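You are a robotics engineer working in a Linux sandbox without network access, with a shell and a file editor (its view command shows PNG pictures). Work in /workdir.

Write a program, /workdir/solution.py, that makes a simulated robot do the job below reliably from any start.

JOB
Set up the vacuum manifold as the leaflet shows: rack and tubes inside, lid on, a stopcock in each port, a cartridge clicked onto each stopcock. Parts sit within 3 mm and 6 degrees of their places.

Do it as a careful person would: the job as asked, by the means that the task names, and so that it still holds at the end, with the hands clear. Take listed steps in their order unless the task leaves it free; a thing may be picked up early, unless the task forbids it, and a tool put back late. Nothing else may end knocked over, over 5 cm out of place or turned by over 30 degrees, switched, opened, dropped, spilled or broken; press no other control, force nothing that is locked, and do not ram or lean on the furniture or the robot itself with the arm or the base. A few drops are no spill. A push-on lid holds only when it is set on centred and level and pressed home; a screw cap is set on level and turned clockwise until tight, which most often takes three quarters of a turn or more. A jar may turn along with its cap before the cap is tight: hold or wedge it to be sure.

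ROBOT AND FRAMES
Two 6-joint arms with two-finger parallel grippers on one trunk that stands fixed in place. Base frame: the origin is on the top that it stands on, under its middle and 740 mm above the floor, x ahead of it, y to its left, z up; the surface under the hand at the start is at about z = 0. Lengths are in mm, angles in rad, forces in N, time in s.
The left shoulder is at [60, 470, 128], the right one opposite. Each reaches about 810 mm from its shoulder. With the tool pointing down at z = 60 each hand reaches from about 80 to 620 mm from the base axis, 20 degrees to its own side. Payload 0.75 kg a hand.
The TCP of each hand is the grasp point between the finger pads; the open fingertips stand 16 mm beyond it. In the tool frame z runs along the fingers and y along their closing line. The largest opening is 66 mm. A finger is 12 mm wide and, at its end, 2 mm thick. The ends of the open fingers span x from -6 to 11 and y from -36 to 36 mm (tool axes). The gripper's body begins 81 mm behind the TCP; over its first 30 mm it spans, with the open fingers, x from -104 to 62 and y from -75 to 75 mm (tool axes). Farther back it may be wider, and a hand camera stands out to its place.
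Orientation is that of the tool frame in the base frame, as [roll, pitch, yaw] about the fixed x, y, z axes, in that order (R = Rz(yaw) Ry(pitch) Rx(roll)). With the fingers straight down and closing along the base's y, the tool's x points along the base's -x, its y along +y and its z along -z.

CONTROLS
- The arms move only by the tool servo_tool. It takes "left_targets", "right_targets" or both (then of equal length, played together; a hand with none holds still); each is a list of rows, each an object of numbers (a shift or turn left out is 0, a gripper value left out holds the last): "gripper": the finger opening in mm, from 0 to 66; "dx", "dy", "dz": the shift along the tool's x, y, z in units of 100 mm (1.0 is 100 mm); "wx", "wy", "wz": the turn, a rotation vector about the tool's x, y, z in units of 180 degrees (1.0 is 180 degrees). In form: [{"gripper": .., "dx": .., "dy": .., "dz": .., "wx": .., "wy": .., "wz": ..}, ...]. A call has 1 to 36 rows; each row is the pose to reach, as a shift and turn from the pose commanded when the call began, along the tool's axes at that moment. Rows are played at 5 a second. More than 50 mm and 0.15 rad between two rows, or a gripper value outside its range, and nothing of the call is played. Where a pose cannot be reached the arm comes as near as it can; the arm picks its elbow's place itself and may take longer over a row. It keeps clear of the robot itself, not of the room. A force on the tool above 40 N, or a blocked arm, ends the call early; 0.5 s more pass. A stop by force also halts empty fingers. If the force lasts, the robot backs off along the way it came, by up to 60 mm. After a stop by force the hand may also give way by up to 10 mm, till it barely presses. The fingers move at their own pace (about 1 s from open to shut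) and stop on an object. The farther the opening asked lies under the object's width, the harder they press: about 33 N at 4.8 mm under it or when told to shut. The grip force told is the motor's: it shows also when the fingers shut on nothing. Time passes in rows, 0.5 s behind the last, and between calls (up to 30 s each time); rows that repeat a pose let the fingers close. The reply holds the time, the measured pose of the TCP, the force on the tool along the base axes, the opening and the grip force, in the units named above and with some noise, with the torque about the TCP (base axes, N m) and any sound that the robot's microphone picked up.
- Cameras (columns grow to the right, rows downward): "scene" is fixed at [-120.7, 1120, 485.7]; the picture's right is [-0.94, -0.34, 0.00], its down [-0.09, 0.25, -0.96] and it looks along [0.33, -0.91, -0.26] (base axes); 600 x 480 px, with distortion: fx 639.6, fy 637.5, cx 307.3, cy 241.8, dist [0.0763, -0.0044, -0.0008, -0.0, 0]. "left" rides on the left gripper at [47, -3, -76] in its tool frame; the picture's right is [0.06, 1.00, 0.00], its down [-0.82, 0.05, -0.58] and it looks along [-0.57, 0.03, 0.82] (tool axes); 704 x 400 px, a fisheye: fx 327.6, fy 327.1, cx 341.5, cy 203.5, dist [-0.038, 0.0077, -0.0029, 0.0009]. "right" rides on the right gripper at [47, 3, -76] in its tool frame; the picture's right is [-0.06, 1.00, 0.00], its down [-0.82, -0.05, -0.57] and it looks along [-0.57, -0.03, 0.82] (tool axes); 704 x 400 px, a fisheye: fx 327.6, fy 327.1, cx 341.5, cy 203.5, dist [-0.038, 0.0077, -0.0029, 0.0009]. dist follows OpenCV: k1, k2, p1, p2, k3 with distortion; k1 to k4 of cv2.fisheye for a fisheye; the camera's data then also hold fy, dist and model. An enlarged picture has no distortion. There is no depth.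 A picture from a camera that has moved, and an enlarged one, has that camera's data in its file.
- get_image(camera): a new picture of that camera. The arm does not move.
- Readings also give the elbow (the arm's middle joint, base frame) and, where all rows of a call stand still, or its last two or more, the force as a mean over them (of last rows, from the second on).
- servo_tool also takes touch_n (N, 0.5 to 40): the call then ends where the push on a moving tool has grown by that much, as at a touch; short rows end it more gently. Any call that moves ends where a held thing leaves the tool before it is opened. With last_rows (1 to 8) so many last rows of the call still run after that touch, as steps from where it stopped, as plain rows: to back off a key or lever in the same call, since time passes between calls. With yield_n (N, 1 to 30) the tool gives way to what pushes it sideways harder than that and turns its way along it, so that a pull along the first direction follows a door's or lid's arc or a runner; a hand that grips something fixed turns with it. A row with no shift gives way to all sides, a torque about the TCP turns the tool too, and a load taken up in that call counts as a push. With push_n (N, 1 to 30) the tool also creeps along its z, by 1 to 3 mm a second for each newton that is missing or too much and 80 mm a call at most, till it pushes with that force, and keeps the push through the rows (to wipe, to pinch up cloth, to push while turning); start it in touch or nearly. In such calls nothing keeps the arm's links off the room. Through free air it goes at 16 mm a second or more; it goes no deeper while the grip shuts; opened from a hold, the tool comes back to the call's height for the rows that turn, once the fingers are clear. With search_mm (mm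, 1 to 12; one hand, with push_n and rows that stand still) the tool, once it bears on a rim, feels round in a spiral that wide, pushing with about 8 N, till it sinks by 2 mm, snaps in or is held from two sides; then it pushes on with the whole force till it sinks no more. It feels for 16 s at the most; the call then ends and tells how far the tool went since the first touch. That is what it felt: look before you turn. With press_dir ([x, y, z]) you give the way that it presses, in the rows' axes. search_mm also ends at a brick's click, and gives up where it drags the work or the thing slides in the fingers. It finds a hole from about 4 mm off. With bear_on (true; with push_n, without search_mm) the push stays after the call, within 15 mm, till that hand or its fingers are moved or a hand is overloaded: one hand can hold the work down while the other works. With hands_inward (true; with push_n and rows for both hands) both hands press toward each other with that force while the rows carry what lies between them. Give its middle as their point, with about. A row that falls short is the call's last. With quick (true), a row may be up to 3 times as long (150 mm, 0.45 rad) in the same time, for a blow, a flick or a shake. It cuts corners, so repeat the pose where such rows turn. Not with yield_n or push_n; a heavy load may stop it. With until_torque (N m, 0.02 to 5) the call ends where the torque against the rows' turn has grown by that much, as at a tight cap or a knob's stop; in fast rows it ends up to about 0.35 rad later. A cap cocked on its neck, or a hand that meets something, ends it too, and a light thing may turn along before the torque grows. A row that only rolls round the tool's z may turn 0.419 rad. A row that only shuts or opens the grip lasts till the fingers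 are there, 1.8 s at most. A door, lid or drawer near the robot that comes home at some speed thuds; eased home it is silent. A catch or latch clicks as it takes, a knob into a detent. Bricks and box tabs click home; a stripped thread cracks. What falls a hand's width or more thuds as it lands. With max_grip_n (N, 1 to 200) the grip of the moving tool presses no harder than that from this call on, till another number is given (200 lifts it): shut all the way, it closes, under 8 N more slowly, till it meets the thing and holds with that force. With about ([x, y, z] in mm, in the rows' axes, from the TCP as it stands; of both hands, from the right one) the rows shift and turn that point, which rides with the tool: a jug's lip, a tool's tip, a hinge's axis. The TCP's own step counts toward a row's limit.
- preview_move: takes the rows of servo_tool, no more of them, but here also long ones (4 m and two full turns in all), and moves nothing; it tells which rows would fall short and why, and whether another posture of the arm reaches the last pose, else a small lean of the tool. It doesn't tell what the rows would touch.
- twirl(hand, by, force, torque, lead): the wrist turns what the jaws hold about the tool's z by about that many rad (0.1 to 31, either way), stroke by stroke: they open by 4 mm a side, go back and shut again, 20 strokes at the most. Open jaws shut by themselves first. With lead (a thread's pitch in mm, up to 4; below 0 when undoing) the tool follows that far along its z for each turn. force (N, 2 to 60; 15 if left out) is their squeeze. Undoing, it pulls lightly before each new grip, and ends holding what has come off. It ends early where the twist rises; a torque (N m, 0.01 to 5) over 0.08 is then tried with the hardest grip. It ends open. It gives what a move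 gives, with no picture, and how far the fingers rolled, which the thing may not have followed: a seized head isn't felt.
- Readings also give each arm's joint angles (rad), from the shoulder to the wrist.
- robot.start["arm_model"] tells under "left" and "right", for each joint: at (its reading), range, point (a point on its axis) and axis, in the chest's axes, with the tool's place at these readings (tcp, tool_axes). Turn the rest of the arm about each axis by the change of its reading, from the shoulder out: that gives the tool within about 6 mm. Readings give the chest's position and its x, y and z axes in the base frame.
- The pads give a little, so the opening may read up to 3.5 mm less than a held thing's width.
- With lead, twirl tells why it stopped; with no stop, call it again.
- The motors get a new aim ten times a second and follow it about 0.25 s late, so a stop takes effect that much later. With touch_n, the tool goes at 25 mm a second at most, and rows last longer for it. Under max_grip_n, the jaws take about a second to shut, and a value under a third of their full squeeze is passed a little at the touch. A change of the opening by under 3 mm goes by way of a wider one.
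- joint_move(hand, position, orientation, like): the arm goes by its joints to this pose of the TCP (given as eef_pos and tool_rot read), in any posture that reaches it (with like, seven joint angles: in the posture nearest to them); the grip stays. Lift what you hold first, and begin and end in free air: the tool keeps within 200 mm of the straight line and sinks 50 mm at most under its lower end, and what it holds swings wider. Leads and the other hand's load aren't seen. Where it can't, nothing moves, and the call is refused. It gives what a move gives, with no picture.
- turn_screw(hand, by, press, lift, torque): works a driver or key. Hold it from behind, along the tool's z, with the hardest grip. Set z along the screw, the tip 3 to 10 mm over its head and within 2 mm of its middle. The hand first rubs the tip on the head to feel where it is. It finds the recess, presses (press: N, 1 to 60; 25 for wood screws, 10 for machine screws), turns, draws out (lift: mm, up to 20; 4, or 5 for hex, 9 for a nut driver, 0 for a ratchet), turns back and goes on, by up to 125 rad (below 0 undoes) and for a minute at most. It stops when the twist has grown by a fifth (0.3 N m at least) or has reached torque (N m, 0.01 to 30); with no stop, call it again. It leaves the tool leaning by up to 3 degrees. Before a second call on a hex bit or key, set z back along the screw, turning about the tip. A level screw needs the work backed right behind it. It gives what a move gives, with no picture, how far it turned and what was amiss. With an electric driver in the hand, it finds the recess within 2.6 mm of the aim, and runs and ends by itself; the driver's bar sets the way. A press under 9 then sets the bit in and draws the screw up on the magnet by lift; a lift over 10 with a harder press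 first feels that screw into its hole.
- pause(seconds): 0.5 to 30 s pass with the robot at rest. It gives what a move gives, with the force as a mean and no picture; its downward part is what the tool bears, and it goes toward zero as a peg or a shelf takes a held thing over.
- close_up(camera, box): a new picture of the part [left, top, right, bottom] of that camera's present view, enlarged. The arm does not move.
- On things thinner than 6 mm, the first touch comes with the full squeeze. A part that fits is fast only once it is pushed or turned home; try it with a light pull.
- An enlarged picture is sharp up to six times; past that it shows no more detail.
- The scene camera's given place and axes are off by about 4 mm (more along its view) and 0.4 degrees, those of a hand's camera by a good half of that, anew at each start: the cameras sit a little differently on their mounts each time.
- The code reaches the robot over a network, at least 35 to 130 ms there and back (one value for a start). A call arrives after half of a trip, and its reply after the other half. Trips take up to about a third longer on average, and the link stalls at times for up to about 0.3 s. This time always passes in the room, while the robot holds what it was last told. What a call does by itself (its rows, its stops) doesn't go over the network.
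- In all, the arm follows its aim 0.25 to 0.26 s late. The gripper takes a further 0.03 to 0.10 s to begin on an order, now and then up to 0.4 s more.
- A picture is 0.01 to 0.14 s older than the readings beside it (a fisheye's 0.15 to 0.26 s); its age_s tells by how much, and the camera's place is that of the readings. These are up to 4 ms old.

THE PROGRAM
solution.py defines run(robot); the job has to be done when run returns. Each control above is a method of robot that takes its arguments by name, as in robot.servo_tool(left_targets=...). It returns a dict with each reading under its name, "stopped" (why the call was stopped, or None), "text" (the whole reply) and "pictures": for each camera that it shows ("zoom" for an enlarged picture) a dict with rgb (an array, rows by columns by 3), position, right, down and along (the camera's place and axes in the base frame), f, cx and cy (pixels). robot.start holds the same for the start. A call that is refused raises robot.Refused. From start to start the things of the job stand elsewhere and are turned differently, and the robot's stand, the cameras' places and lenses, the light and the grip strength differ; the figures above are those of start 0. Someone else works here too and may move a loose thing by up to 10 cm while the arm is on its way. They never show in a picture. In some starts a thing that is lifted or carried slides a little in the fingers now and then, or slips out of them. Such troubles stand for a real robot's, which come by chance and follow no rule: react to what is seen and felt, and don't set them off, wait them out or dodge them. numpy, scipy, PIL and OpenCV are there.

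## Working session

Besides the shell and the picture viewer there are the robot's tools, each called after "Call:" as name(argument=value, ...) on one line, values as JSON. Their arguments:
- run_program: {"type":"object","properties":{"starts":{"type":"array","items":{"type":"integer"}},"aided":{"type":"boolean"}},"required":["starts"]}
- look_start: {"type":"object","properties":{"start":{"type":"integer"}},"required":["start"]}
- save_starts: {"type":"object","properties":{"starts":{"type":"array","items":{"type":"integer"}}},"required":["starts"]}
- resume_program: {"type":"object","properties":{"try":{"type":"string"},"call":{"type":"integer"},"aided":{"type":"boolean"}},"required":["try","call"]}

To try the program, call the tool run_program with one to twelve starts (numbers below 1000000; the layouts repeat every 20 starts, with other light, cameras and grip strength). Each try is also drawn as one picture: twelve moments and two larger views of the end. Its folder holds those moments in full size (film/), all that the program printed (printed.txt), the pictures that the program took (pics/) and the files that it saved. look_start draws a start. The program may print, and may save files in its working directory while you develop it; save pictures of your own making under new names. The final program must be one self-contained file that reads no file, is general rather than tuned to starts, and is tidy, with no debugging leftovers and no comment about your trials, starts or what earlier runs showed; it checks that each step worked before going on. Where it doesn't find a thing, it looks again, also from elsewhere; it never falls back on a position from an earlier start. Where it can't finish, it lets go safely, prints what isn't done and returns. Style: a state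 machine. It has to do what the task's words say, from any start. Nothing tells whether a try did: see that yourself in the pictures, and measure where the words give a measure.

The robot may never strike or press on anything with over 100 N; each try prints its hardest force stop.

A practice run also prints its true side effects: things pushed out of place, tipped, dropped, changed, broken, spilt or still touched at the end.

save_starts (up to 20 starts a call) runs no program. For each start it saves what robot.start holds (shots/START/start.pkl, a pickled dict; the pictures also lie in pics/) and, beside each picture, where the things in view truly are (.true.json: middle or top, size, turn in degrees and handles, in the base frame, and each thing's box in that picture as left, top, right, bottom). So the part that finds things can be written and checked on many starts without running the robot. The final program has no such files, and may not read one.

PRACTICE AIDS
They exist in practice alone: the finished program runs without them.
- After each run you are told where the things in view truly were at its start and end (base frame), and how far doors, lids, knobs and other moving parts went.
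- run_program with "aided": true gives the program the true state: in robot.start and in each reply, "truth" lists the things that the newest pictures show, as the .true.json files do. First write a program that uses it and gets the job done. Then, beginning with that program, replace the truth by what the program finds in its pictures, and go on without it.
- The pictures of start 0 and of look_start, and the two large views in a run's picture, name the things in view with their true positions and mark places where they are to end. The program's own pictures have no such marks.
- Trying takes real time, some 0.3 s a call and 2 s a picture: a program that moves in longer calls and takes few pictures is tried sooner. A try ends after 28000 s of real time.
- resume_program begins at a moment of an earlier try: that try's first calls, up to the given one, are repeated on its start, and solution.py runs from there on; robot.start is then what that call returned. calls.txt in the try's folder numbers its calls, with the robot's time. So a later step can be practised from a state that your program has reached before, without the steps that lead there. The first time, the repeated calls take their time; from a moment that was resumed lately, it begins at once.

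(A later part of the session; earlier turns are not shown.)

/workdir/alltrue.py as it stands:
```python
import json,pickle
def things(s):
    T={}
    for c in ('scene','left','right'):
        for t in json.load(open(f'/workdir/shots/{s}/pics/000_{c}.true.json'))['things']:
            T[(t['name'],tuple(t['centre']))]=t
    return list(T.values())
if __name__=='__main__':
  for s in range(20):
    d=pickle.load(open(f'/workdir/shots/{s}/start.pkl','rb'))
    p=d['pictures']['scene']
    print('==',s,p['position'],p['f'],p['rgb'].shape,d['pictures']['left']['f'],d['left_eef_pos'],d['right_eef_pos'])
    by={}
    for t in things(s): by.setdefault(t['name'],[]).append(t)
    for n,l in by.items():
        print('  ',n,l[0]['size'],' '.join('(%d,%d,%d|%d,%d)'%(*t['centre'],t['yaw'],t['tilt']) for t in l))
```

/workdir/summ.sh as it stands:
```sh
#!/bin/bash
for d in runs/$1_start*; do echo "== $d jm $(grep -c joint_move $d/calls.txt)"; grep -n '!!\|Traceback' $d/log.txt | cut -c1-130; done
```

Call:
run_program(starts=[238,220,221,223,224,225,226,227,228,229], aided=true)

```text
start 238: the program ran to its end; ended at 1326 s after 619 calls; force stops 0; side effects: none; picture: runs/054_start238/film.png
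truly, at the start (base frame, mm): vacuum tank middle [182.0, 6.0, 61.0], turned -109.0 degrees; collection rack middle [178.0, 280.0, 52.0], turned -78.0 degrees; collection tube middle [265.0, 332.0, 49.0], turned -90.0 degrees; collection tube middle [265.0, 270.0, 49.0], turned -90.0 degrees; collection tube middle [265.0, 208.0, 49.0], turned -90.0 degrees; collection tube middle [350.0, 332.0, 49.0], turned -90.0 degrees; collection tube middle [350.0, 270.0, 49.0], turned -90.0 degrees; collection tube middle [350.0, 208.0, 49.0], turned -90.0 degrees; manifold lid middle [145.0, -280.0, 24.0], turned -90.0 degrees; stopcock middle [556.0, -276.0, 19.0], turned 0.0 degrees; stopcock middle [327.0, -25.0, 19.0], turned 116.0 degrees; stopcock middle [324.0, 60.0, 19.0], turned -133.0 degrees; stopcock middle [347.0, -523.0, 19.0], turned 67.0 degrees; stopcock middle [395.0, -249.0, 23.0], turned 76.0 degrees; stopcock middle [7.0, -294.0, 19.0], turned -145.0 degrees; extraction cartridge middle [290.0, -358.0, 12.0], turned 177.0 degrees
truly, at the end (base frame, mm): vacuum tank middle [182.0, 6.0, 61.0], turned -109.0 degrees; collection rack middle [192.0, 3.0, 63.0], turned -109.0 degrees; collection tube middle [210.0, 51.0, 64.0], turned 161.0 degrees; collection tube middle [175.0, -47.0, 64.0], turned 161.0 degrees; collection tube middle [220.0, 79.0, 64.0], turned 161.0 degrees; collection tube middle [184.0, -18.0, 64.0], turned 161.0 degrees; collection tube middle [165.0, -75.0, 64.0], turned 160.0 degrees; collection tube middle [200.0, 23.0, 64.0], turned 160.0 degrees; manifold lid middle [191.0, 3.0, 134.0], turned -109.0 degrees; stopcock middle [160.0, -74.0, 151.0], turned -108.0 degrees; stopcock middle [195.0, 24.0, 151.0], turned -108.0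 degrees; stopcock middle [205.0, 53.0, 151.0], turned -109.0 degrees; stopcock middle [170.0, -45.0, 151.0], turned -110.0 degrees; stopcock middle [180.0, -17.0, 151.0], turned -111.0 degrees; stopcock middle [215.0, 81.0, 151.0], turned -112.0 degrees; extraction cartridge middle [174.0, -47.0, 198.0], turned 147.0 degrees
cpu 125 [1, 6, 1, 6, 6] troubles 0

start 220: the program ran to its end; ended at 1261 s after 618 calls; force stops 0; side effects: none; picture: runs/054_start220/film.png
truly, at the start (base frame, mm): vacuum tank middle [281.0, 13.0, 61.0], turned -87.0 degrees; collection rack middle [174.0, 279.0, 52.0], turned -93.0 degrees; collection tube middle [293.0, 335.0, 49.0], turned -93.0 degrees; collection tube middle [289.0, 273.0, 49.0], turned -93.0 degrees; collection tube middle [286.0, 211.0, 49.0], turned -93.0 degrees; collection tube middle [377.0, 330.0, 49.0], turned -93.0 degrees; collection tube middle [374.0, 268.0, 49.0], turned -93.0 degrees; collection tube middle [371.0, 206.0, 49.0], turned -93.0 degrees; manifold lid middle [195.0, -280.0, 24.0], turned -90.0 degrees; stopcock middle [430.0, 72.0, 19.0], turned -172.0 degrees; stopcock middle [405.0, -465.0, 19.0], turned -166.0 degrees; stopcock middle [454.0, -10.0, 19.0], turned 162.0 degrees; stopcock middle [568.0, -374.0, 19.0], turned -7.0 degrees; stopcock middle [191.0, -94.0, 19.0], turned 79.0 degrees; stopcock middle [445.0, -149.0, 19.0], turned -94.0 degrees; extraction cartridge middle [49.0, -107.0, 9.0], turned -32.0 degrees
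truly, at the end (base frame, mm): vacuum tank middle [281.0, 13.0, 61.0], turned -87.0 degrees; collection rack middle [291.0, 12.0, 63.0], turned -87.0 degrees; collection tube middle [290.0, 34.0, 64.0], turned -177.0 degrees; collection tube middle [288.0, 93.0, 64.0], turned -178.0 degrees; collection tube middle [289.0, 64.0, 64.0], turned -178.0 degrees; collection tube middle [294.0, -71.0, 64.0], turned -178.0 degrees; collection tube middle [294.0, -39.0, 64.0], turned -168.0 degrees; collection tube middle [292.0, -10.0, 64.0], turned -178.0 degrees; manifold lid middle [291.0, 13.0, 134.0], turned 92.0 degrees; stopcock middle [285.0, 65.0, 151.0], turned -87.0 degrees; stopcock middle [289.0, -39.0, 151.0], turned -85.0 degrees; stopcock middle [286.0, 35.0, 151.0], turned -88.0 degrees; stopcock middle [291.0, -69.0, 151.0], turned -87.0 degrees; stopcock middle [283.0, 95.0, 151.0], turned -87.0 degrees; stopcock middle [288.0, -9.0, 151.0], turned -89.0 degrees; extraction cartridge middle [289.0, 65.0, 198.0], turned 11.0 degrees
cpu 115 [1, 6, 1, 6, 6] troubles 2

start 221: the program ran to its end; ended at 1241 s after 568 calls; force stops 0; side effects: none; picture: runs/054_start221/film.png
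truly, at the start (base frame, mm): vacuum tank middle [334.0, -5.0, 61.0], turned -87.0 degrees; collection rack middle [155.0, 2.0, 48.0], turned -78.0 degrees; collection tube middle [363.0, 332.0, 49.0], turned -89.0 degrees; collection tube middle [364.0, 270.0, 49.0], turned -89.0 degrees; collection tube middle [365.0, 208.0, 49.0], turned -89.0 degrees; collection tube middle [448.0, 333.0, 49.0], turned -89.0 degrees; collection tube middle [449.0, 271.0, 49.0], turned -89.0 degrees; collection tube middle [450.0, 209.0, 49.0], turned -89.0 degrees; manifold lid middle [245.0, -280.0, 24.0], turned -90.0 degrees; stopcock middle [451.0, 46.0, 19.0], turned -142.0 degrees; stopcock middle [76.0, -149.0, 19.0], turned 59.0 degrees; stopcock middle [447.0, -127.0, 19.0], turned 83.0 degrees; stopcock middle [241.0, -36.0, 19.0], turned 27.0 degrees; stopcock middle [321.0, -284.0, 23.0], turned 68.0 degrees; stopcock middle [485.0, -334.0, 23.0], turned -63.0 degrees; extraction cartridge middle [446.0, 109.0, 9.0], turned -85.0 degrees
truly, at the end (base frame, mm): vacuum tank middle [334.0, -5.0, 61.0], turned -87.0 degrees; collection rack middle [345.0, -6.0, 63.0], turned -87.0 degrees; collection tube middle [341.0, 75.0, 64.0], turned -176.0 degrees; collection tube middle [343.0, 16.0, 64.0], turned -177.0 degrees; collection tube middle [342.0, 46.0, 64.0], turned -176.0 degrees; collection tube middle [350.0, -88.0, 64.0], turned -7.0 degrees; collection tube middle [348.0, -58.0, 64.0], turned -157.0 degrees; manifold lid middle [344.0, -6.0, 134.0], turned 93.0 degrees; stopcock middle [337.0, 46.0, 151.0], turned -84.0 degrees; stopcock middle [341.0, -28.0, 151.0], turned -87.0 degrees; stopcock middle [342.0, -58.0, 151.0], turned -86.0 degrees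; stopcock middle [335.0, 76.0, 151.0], turned -87.0 degrees; stopcock middle [344.0, -88.0, 151.0], turned -87.0 degrees; stopcock middle [338.0, 16.0, 151.0], turned -88.0 degrees; extraction cartridge middle [339.0, 76.0, 198.0], turned -87.0 degrees; extraction cartridge middle [348.0, -88.0, 198.0], turned 12.0 degrees
cpu 100 [1, 6, 1, 6, 6] troubles 0

start 223: the program ran to its end; ended at 1602 s after 733 calls; force stops 0; side effects: none; picture: runs/054_start223/film.png
truly, at the start (base frame, mm): vacuum tank middle [335.0, -5.0, 61.0], turned -90.0 degrees; collection rack middle [234.0, 278.0, 52.0], turned -97.0 degrees; collection tube middle [356.0, 325.0, 49.0], turned -97.0 degrees; collection tube middle [348.0, 263.0, 49.0], turned -97.0 degrees; collection tube middle [340.0, 202.0, 49.0], turned -97.0 degrees; collection tube middle [440.0, 314.0, 49.0], turned -97.0 degrees; collection tube middle [432.0, 252.0, 49.0], turned -97.0 degrees; collection tube middle [424.0, 191.0, 49.0], turned -97.0 degrees; manifold lid middle [245.0, -280.0, 24.0], turned -90.0 degrees; stopcock middle [214.0, 46.0, 19.0], turned -118.0 degrees; stopcock middle [485.0, -241.0, 9.0], turned -92.0 degrees; stopcock middle [251.0, -3.0, 19.0], turned 38.0 degrees; stopcock middle [521.0, -526.0, 19.0], turned 160.0 degrees; stopcock middle [432.0, -129.0, 19.0], turned -168.0 degrees; stopcock middle [349.0, -148.0, 19.0], turned -32.0 degrees; extraction cartridge middle [604.0, -295.0, 9.0], turned -133.0 degrees
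truly, at the end (base frame, mm): vacuum tank middle [335.0, -5.0, 61.0], turned -90.0 degrees; collection rack middle [344.0, -5.0, 63.0], turned 90.0 degrees; collection tube middle [344.0, 18.0, 64.0], turned 180.0 degrees; collection tube middle [343.0, 47.0, 64.0], turned -150.0 degrees; collection tube middle [344.0, 77.0, 64.0], turned 180.0 degrees; collection tube middle [343.0, -87.0, 64.0], turned -20.0 degrees; collection tube middle [344.0, -26.0, 64.0], turned 179.0 degrees; manifold lid middle [344.0, -6.0, 134.0], turned 90.0 degrees; stopcock middle [340.0, 46.0, 151.0], turned -89.0 degrees; stopcock middle [340.0, -28.0, 151.0], turned -91.0 degrees; stopcock middle [340.0, 76.0, 151.0], turned -90.0 degrees; stopcock middle [340.0, -58.0, 151.0], turned -88.0 degrees; stopcock middle [340.0, -88.0, 151.0], turned -88.0 degrees; stopcock middle [340.0, 16.0, 151.0], turned -91.0 degrees; extraction cartridge middle [344.0, -28.0, 198.0], turned -124.0 degrees; extraction cartridge middle [345.0, 47.0, 198.0], turned -80.0 degrees
cpu 147 [1, 6, 1, 6, 6] troubles 3

start 224: the program ran to its end; ended at 1855 s after 852 calls; force stops 0; side effects: none; picture: runs/054_start224/film.png
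truly, at the start (base frame, mm): vacuum tank middle [333.0, 7.0, 61.0], turned -173.0 degrees; collection rack middle [181.0, 258.0, 52.0], turned -96.0 degrees; collection tube middle [302.0, 307.0, 49.0], turned -96.0 degrees; collection tube middle [295.0, 245.0, 49.0], turned -96.0 degrees; collection tube middle [288.0, 183.0, 49.0], turned -96.0 degrees; collection tube middle [387.0, 297.0, 49.0], turned -96.0 degrees; collection tube middle [380.0, 236.0, 49.0], turned -96.0 degrees; collection tube middle [373.0, 174.0, 49.0], turned -96.0 degrees; manifold lid middle [245.0, -280.0, 24.0], turned -90.0 degrees; stopcock middle [120.0, -135.0, 19.0], turned -70.0 degrees; stopcock middle [531.0, -397.0, 12.0], turned 85.0 degrees; stopcock middle [411.0, -96.0, 19.0], turned -167.0 degrees; stopcock middle [487.0, -26.0, 19.0], turned -56.0 degrees; stopcock middle [406.0, -301.0, 23.0], turned -155.0 degrees; stopcock middle [322.0, -156.0, 19.0], turned -50.0 degrees; extraction cartridge middle [405.0, -242.0, 12.0], turned -23.0 degrees
truly, at the end (base frame, mm): vacuum tank middle [333.0, 7.0, 61.0], turned -173.0 degrees; collection rack middle [335.0, -2.0, 63.0], turned 7.0 degrees; collection tube middle [356.0, 1.0, 64.0], turned -83.0 degrees; collection tube middle [313.0, -4.0, 64.0], turned -83.0 degrees; collection tube middle [283.0, -8.0, 64.0], turned -103.0 degrees; collection tube middle [416.0, 8.0, 64.0], turned -93.0 degrees; collection tube middle [386.0, 5.0, 64.0], turned -84.0 degrees; collection tube middle [253.0, -12.0, 64.0], turned -93.0 degrees; manifold lid middle [333.0, -3.0, 134.0], turned 6.0 degrees; stopcock middle [354.0, 4.0, 151.0], turned -172.0 degrees; stopcock middle [311.0, -1.0, 151.0], turned -174.0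 degrees; stopcock middle [281.0, -5.0, 151.0], turned -174.0 degrees; stopcock middle [414.0, 11.0, 151.0], turned -174.0 degrees; stopcock middle [384.0, 7.0, 151.0], turned -172.0 degrees; stopcock middle [252.0, -8.0, 151.0], turned -177.0 degrees; extraction cartridge middle [355.0, 0.0, 198.0], turned 12.0 degrees
cpu 201 [1, 6, 1, 6, 6] troubles 4

start 225: the program ran to its end; ended at 1255 s after 612 calls; force stops 0; side effects: none; picture: runs/054_start225/film.png
truly, at the start (base frame, mm): vacuum tank middle [280.0, 8.0, 61.0], turned -89.0 degrees; collection rack middle [184.0, 273.0, 52.0], turned -93.0 degrees; collection tube middle [302.0, 329.0, 49.0], turned -93.0 degrees; collection tube middle [299.0, 267.0, 49.0], turned -93.0 degrees; collection tube middle [295.0, 205.0, 49.0], turned -93.0 degrees; collection tube middle [387.0, 324.0, 49.0], turned -93.0 degrees; collection tube middle [383.0, 262.0, 49.0], turned -93.0 degrees; collection tube middle [380.0, 200.0, 49.0], turned -93.0 degrees; manifold lid middle [195.0, -280.0, 24.0], turned -90.0 degrees; stopcock middle [120.0, -13.0, 19.0], turned 52.0 degrees; stopcock middle [423.0, -22.0, 19.0], turned -27.0 degrees; stopcock middle [434.0, -112.0, 19.0], turned -177.0 degrees; stopcock middle [73.0, -213.0, 19.0], turned -131.0 degrees; stopcock middle [174.0, -15.0, 19.0], turned -160.0 degrees; stopcock middle [120.0, -212.0, 19.0], turned -31.0 degrees; extraction cartridge middle [378.0, -270.0, 41.0], turned 28.0 degrees
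truly, at the end (base frame, mm): vacuum tank middle [280.0, 8.0, 61.0], turned -89.0 degrees; collection rack middle [290.0, 8.0, 63.0], turned -89.0 degrees; collection tube middle [290.0, 60.0, 64.0], turned -179.0 degrees; collection tube middle [288.0, 91.0, 64.0], turned -179.0 degrees; collection tube middle [290.0, 31.0, 64.0], turned -179.0 degrees; collection tube middle [291.0, -74.0, 64.0], turned -179.0 degrees; collection tube middle [291.0, -45.0, 64.0], turned -179.0 degrees; collection tube middle [290.0, -14.0, 64.0], turned -179.0 degrees; manifold lid middle [290.0, 8.0, 134.0], turned -89.0 degrees; stopcock middle [285.0, 90.0, 151.0], turned -90.0 degrees; stopcock middle [286.0, 30.0, 151.0], turned -89.0 degrees; stopcock middle [287.0, -74.0, 151.0], turned -90.0 degrees; stopcock middle [287.0, -14.0, 151.0], turned -91.0 degrees; stopcock middle [286.0, 60.0, 151.0], turned -89.0 degrees; stopcock middle [287.0, -44.0, 151.0], turned -91.0 degrees; extraction cartridge middle [291.0, -74.0, 198.0], turned -11.0 degrees
cpu 119 [1, 6, 1, 6, 6] troubles 2

start 226: the program ran to its end; ended at 3486 s after 1701 calls; force stops 0; side effects: none; picture: runs/054_start226/film.png
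truly, at the start (base frame, mm): vacuum tank middle [484.0, -46.0, 61.0], turned 101.0 degrees; collection rack middle [302.0, 215.0, 52.0], turned -89.0 degrees; collection tube middle [416.0, 278.0, 49.0], turned -89.0 degrees; collection tube middle [417.0, 216.0, 49.0], turned -89.0 degrees; collection tube middle [418.0, 154.0, 49.0], turned -89.0 degrees; collection tube middle [501.0, 279.0, 49.0], turned -89.0 degrees; collection tube middle [502.0, 217.0, 49.0], turned -89.0 degrees; collection tube middle [503.0, 155.0, 49.0], turned -89.0 degrees; manifold lid middle [328.0, -335.0, 24.0], turned 93.0 degrees; stopcock middle [361.0, -151.0, 19.0], turned -26.0 degrees; stopcock middle [226.0, -312.0, 19.0], turned 136.0 degrees; stopcock middle [467.0, -519.0, 19.0], turned 177.0 degrees; stopcock middle [195.0, -265.0, 19.0], turned -150.0 degrees; stopcock middle [502.0, -538.0, 19.0], turned 3.0 degrees; stopcock middle [563.0, -460.0, 19.0], turned -105.0 degrees; extraction cartridge middle [322.0, -122.0, 9.0], turned -176.0 degrees
truly, at the end (base frame, mm): vacuum tank middle [484.0, -46.0, 61.0], turned 101.0 degrees; collection rack middle [475.0, -50.0, 63.0], turned 102.0 degrees; collection tube middle [463.0, 1.0, 64.0], turned 91.0 degrees; collection tube middle [485.0, -101.0, 64.0], turned 142.0 degrees; collection tube middle [458.0, 31.0, 64.0], turned -45.0 degrees; collection tube middle [265.0, -36.0, 8.0], turned 115.0 degrees; collection tube middle [480.0, -72.0, 64.0], turned -170.0 degrees; collection tube middle [470.0, -29.0, 64.0], turned -48.0 degrees; manifold lid middle [328.0, -335.0, 24.0], turned 93.0 degrees; stopcock middle [361.0, -151.0, 19.0], turned -26.0 degrees; stopcock middle [226.0, -312.0, 19.0],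 turned 136.0 degrees; stopcock middle [467.0, -519.0, 19.0], turned 177.0 degrees; stopcock middle [195.0, -265.0, 19.0], turned -150.0 degrees; stopcock middle [502.0, -538.0, 19.0], turned 3.0 degrees; stopcock middle [563.0, -460.0, 19.0], turned -105.0 degrees; extraction cartridge middle [322.0, -122.0, 9.0], turned -176.0 degrees
cpu 226 [1, 5, 0, 0, 0] troubles 0

start 227: the program ran to its end; ended at 1750 s after 857 calls; force stops 0; side effects: none; picture: runs/054_start227/film.png
truly, at the start (base frame, mm): vacuum tank middle [226.0, 6.0, 61.0], turned -60.0 degrees; collection rack middle [252.0, 269.0, 52.0], turned -90.0 degrees; collection tube middle [366.0, 332.0, 49.0], turned -90.0 degrees; collection tube middle [367.0, 270.0, 49.0], turned -90.0 degrees; collection tube middle [368.0, 208.0, 49.0], turned -90.0 degrees; collection tube middle [451.0, 333.0, 49.0], turned -90.0 degrees; collection tube middle [452.0, 271.0, 49.0], turned -90.0 degrees; collection tube middle [453.0, 209.0, 49.0], turned -90.0 degrees; manifold lid middle [245.0, -280.0, 24.0], turned -90.0 degrees; stopcock middle [475.0, 100.0, 19.0], turned 99.0 degrees; stopcock middle [546.0, -429.0, 19.0], turned -5.0 degrees; stopcock middle [491.0, -128.0, 19.0], turned 94.0 degrees; stopcock middle [418.0, -149.0, 12.0], turned 76.0 degrees; stopcock middle [368.0, -68.0, 19.0], turned -55.0 degrees; stopcock middle [498.0, -240.0, 23.0], turned 28.0 degrees; extraction cartridge middle [461.0, -59.0, 9.0], turned 69.0 degrees
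truly, at the end (base frame, mm): vacuum tank middle [226.0, 6.0, 61.0], turned -60.0 degrees; collection rack middle [234.0, 10.0, 63.0], turned 120.0 degrees; collection tube middle [194.0, 82.0, 64.0], turned -150.0 degrees; collection tube middle [260.0, -36.0, 64.0], turned -150.0 degrees; collection tube middle [208.0, 56.0, 64.0], turned -150.0 degrees; collection tube middle [275.0, -62.0, 64.0], turned -150.0 degrees; collection tube middle [223.0, 28.0, 64.0], turned -150.0 degrees; collection tube middle [245.0, -10.0, 64.0], turned -150.0 degrees; manifold lid middle [235.0, 12.0, 134.0], turned -60.0 degrees; stopcock middle [191.0, 81.0, 151.0], turned -61.0 degrees; stopcock middle [221.0, 29.0, 151.0], turned -59.0 degrees; stopcock middle [257.0, -35.0, 151.0], turned -61.0 degrees; stopcock middle [272.0, -61.0, 151.0], turned -59.0 degrees; stopcock middle [243.0, -9.0, 151.0], turned -62.0 degrees; stopcock middle [206.0, 55.0, 151.0], turned -60.0 degrees; extraction cartridge middle [261.0, -33.0, 198.0], turned -62.0 degrees
cpu 184 [1, 6, 1, 6, 6] troubles 1

start 228: the program ran to its end; ended at 1516 s after 680 calls; force stops 0; side effects: none; picture: runs/054_start228/film.png
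truly, at the start (base frame, mm): vacuum tank middle [417.0, -35.0, 61.0], turned -18.0 degrees; collection rack middle [277.0, 233.0, 52.0], turned -96.0 degrees; collection tube middle [398.0, 284.0, 49.0], turned -96.0 degrees; collection tube middle [392.0, 222.0, 49.0], turned -96.0 degrees; collection tube middle [386.0, 160.0, 49.0], turned -96.0 degrees; collection tube middle [482.0, 275.0, 49.0], turned -96.0 degrees; collection tube middle [476.0, 214.0, 49.0], turned -96.0 degrees; collection tube middle [470.0, 152.0, 49.0], turned -96.0 degrees; manifold lid middle [295.0, -330.0, 24.0], turned -90.0 degrees; stopcock middle [456.0, -411.0, 9.0], turned 107.0 degrees; stopcock middle [166.0, -278.0, 19.0], turned -64.0 degrees; stopcock middle [315.0, -181.0, 19.0], turned 62.0 degrees; stopcock middle [247.0, 52.0, 19.0], turned 129.0 degrees; stopcock middle [376.0, -199.0, 19.0], turned 40.0 degrees; stopcock middle [474.0, -317.0, 23.0], turned -100.0 degrees; extraction cartridge middle [539.0, -324.0, 12.0], turned 180.0 degrees
truly, at the end (base frame, mm): vacuum tank middle [417.0, -35.0, 61.0], turned -18.0 degrees; collection rack middle [421.0, -25.0, 63.0], turned 162.0 degrees; collection tube middle [442.0, -32.0, 64.0], turned 72.0 degrees; collection tube middle [342.0, 0.0, 64.0], turned 72.0 degrees; collection tube middle [371.0, -10.0, 64.0], turned -108.0 degrees; collection tube middle [499.0, -51.0, 64.0], turned -128.0 degrees; collection tube middle [471.0, -42.0, 64.0], turned -128.0 degrees; collection tube middle [400.0, -19.0, 64.0], turned -118.0 degrees; manifold lid middle [419.0, -26.0, 134.0], turned -18.0 degrees; stopcock middle [439.0, -37.0, 151.0], turned -19.0 degrees; stopcock middle [468.0, -46.0, 151.0],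 turned -16.0 degrees; stopcock middle [496.0, -55.0, 151.0], turned -18.0 degrees; stopcock middle [340.0, -4.0, 151.0], turned -18.0 degrees; stopcock middle [369.0, -14.0, 151.0], turned -19.0 degrees; stopcock middle [397.0, -23.0, 151.0], turned -19.0 degrees; extraction cartridge middle [497.0, -51.0, 198.0], turned 4.0 degrees
cpu 126 [1, 6, 1, 6, 6] troubles 2

start 229: the program ran to its end; ended at 2107 s after 871 calls; force stops 0; side effects: none; picture: runs/054_start229/film.png
truly, at the start (base frame, mm): vacuum tank middle [240.0, -11.0, 61.0], turned -67.0 degrees; collection rack middle [198.0, 261.0, 52.0], turned -89.0 degrees; collection tube middle [312.0, 324.0, 49.0], turned -89.0 degrees; collection tube middle [313.0, 262.0, 49.0], turned -89.0 degrees; collection tube middle [314.0, 200.0, 49.0], turned -89.0 degrees; collection tube middle [397.0, 325.0, 49.0], turned -89.0 degrees; collection tube middle [398.0, 263.0, 49.0], turned -89.0 degrees; collection tube middle [399.0, 201.0, 49.0], turned -89.0 degrees; manifold lid middle [195.0, -280.0, 24.0], turned -90.0 degrees; stopcock middle [546.0, -285.0, 19.0], turned -16.0 degrees; stopcock middle [466.0, -465.0, 19.0], turned -73.0 degrees; stopcock middle [358.0, 12.0, 19.0], turned -1.0 degrees; stopcock middle [432.0, -175.0, 9.0], turned -77.0 degrees; stopcock middle [274.0, -282.0, 23.0], turned 64.0 degrees; stopcock middle [367.0, -72.0, 19.0], turned -144.0 degrees; extraction cartridge middle [277.0, -237.0, 12.0], turned 145.0 degrees
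truly, at the end (base frame, mm): vacuum tank middle [240.0, -11.0, 61.0], turned -67.0 degrees; collection rack middle [250.0, -6.0, 63.0], turned -67.0 degrees; collection tube middle [270.0, -54.0, 64.0], turned -157.0 degrees; collection tube middle [230.0, 42.0, 64.0], turned -157.0 degrees; collection tube middle [219.0, 69.0, 64.0], turned -157.0 degrees; collection tube middle [242.0, 15.0, 64.0], turned -157.0 degrees; collection tube middle [259.0, -27.0, 64.0], turned -157.0 degrees; collection tube middle [282.0, -82.0, 64.0], turned -157.0 degrees; manifold lid middle [250.0, -7.0, 134.0], turned -67.0 degrees; stopcock middle [266.0, -57.0, 151.0], turned -68.0 degrees; stopcock middle [255.0, -29.0, 151.0], turned -67.0 degrees; stopcock middle [214.0, 67.0, 151.0], turned -67.0 degrees; stopcock middle [238.0, 11.0, 151.0], turned -67.0 degrees; stopcock middle [226.0, 39.0, 151.0], turned -66.0 degrees; stopcock middle [278.0, -85.0, 151.0], turned -67.0 degrees; extraction cartridge middle [218.0, 68.0, 198.0], turned -68.0 degrees
cpu 196 [1, 6, 1, 6, 5] troubles 7
```

```bash
cd /workdir; ./summ.sh 054
```

```text
== runs/054_start220 jm 6
204:!! close_in: the cartridge is not in front of the fingers
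278:!! miss: the cartridge did not show where it was
== runs/054_start221 jm 2
== runs/054_start223 jm 8
473:!! grasp: the fingers missed the stopcock
491:!! miss: the stopcock did not show where it was
512:!! carry: the left arm stopped: stopped in row 9 (left hand): the held thing left the tool; the commanded pose is now the meas
== runs/054_start224 jm 9
392:!! miss: the stopcock did not show where it was
406:!! grasp: the fingers missed the stopcock
439:!! miss: the stopcock did not show where it was
675:!! the stopcock did not go in
713:!! grasp: the fingers did not get round the stopcock
== runs/054_start225 jm 4
170:!! the stopcock did not go in
213:!! grasp: the fingers did not get round the cartridge
239:!! the cartridge did not go in
273:!! miss: the cartridge did not show where it was
== runs/054_start226 jm 2
850:!! not done: 1 of 6 tube(s) not seen in place
851:!! not done: 1 of 1 lid(s) not seen in place
852:!! not done: 6 of 6 stopcock(s) not seen in place
853:!! not done: 6 of 6 cartridge(s) not seen in place
== runs/054_start227 jm 4
175:!! the stopcock did not go in
179:!! press: the stopcock has missed its seat
307:!! the stopcock did not go in
== runs/054_start228 jm 6
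39:!! lift: the rack slipped out
43:!! miss: the rack did not show where it was
== runs/054_start229 jm 10
190:!! grasp: the fingers missed the stopcock
222:!! the stopcock did not go in
227:!! the stopcock did not go in
265:!! press: the cartridge has missed its seat
272:!! press: the cartridge has missed its seat
279:!! press: the cartridge has missed its seat
286:!! press: the cartridge has missed its seat
293:!! press: the cartridge has missed its seat
296:!! the cartridge is caught
301:!! miss: the cartridge did not show where it was
468:!! not done: 1 of 6 cartridge(s) not seen in place
== runs/054_start238 jm 2
```

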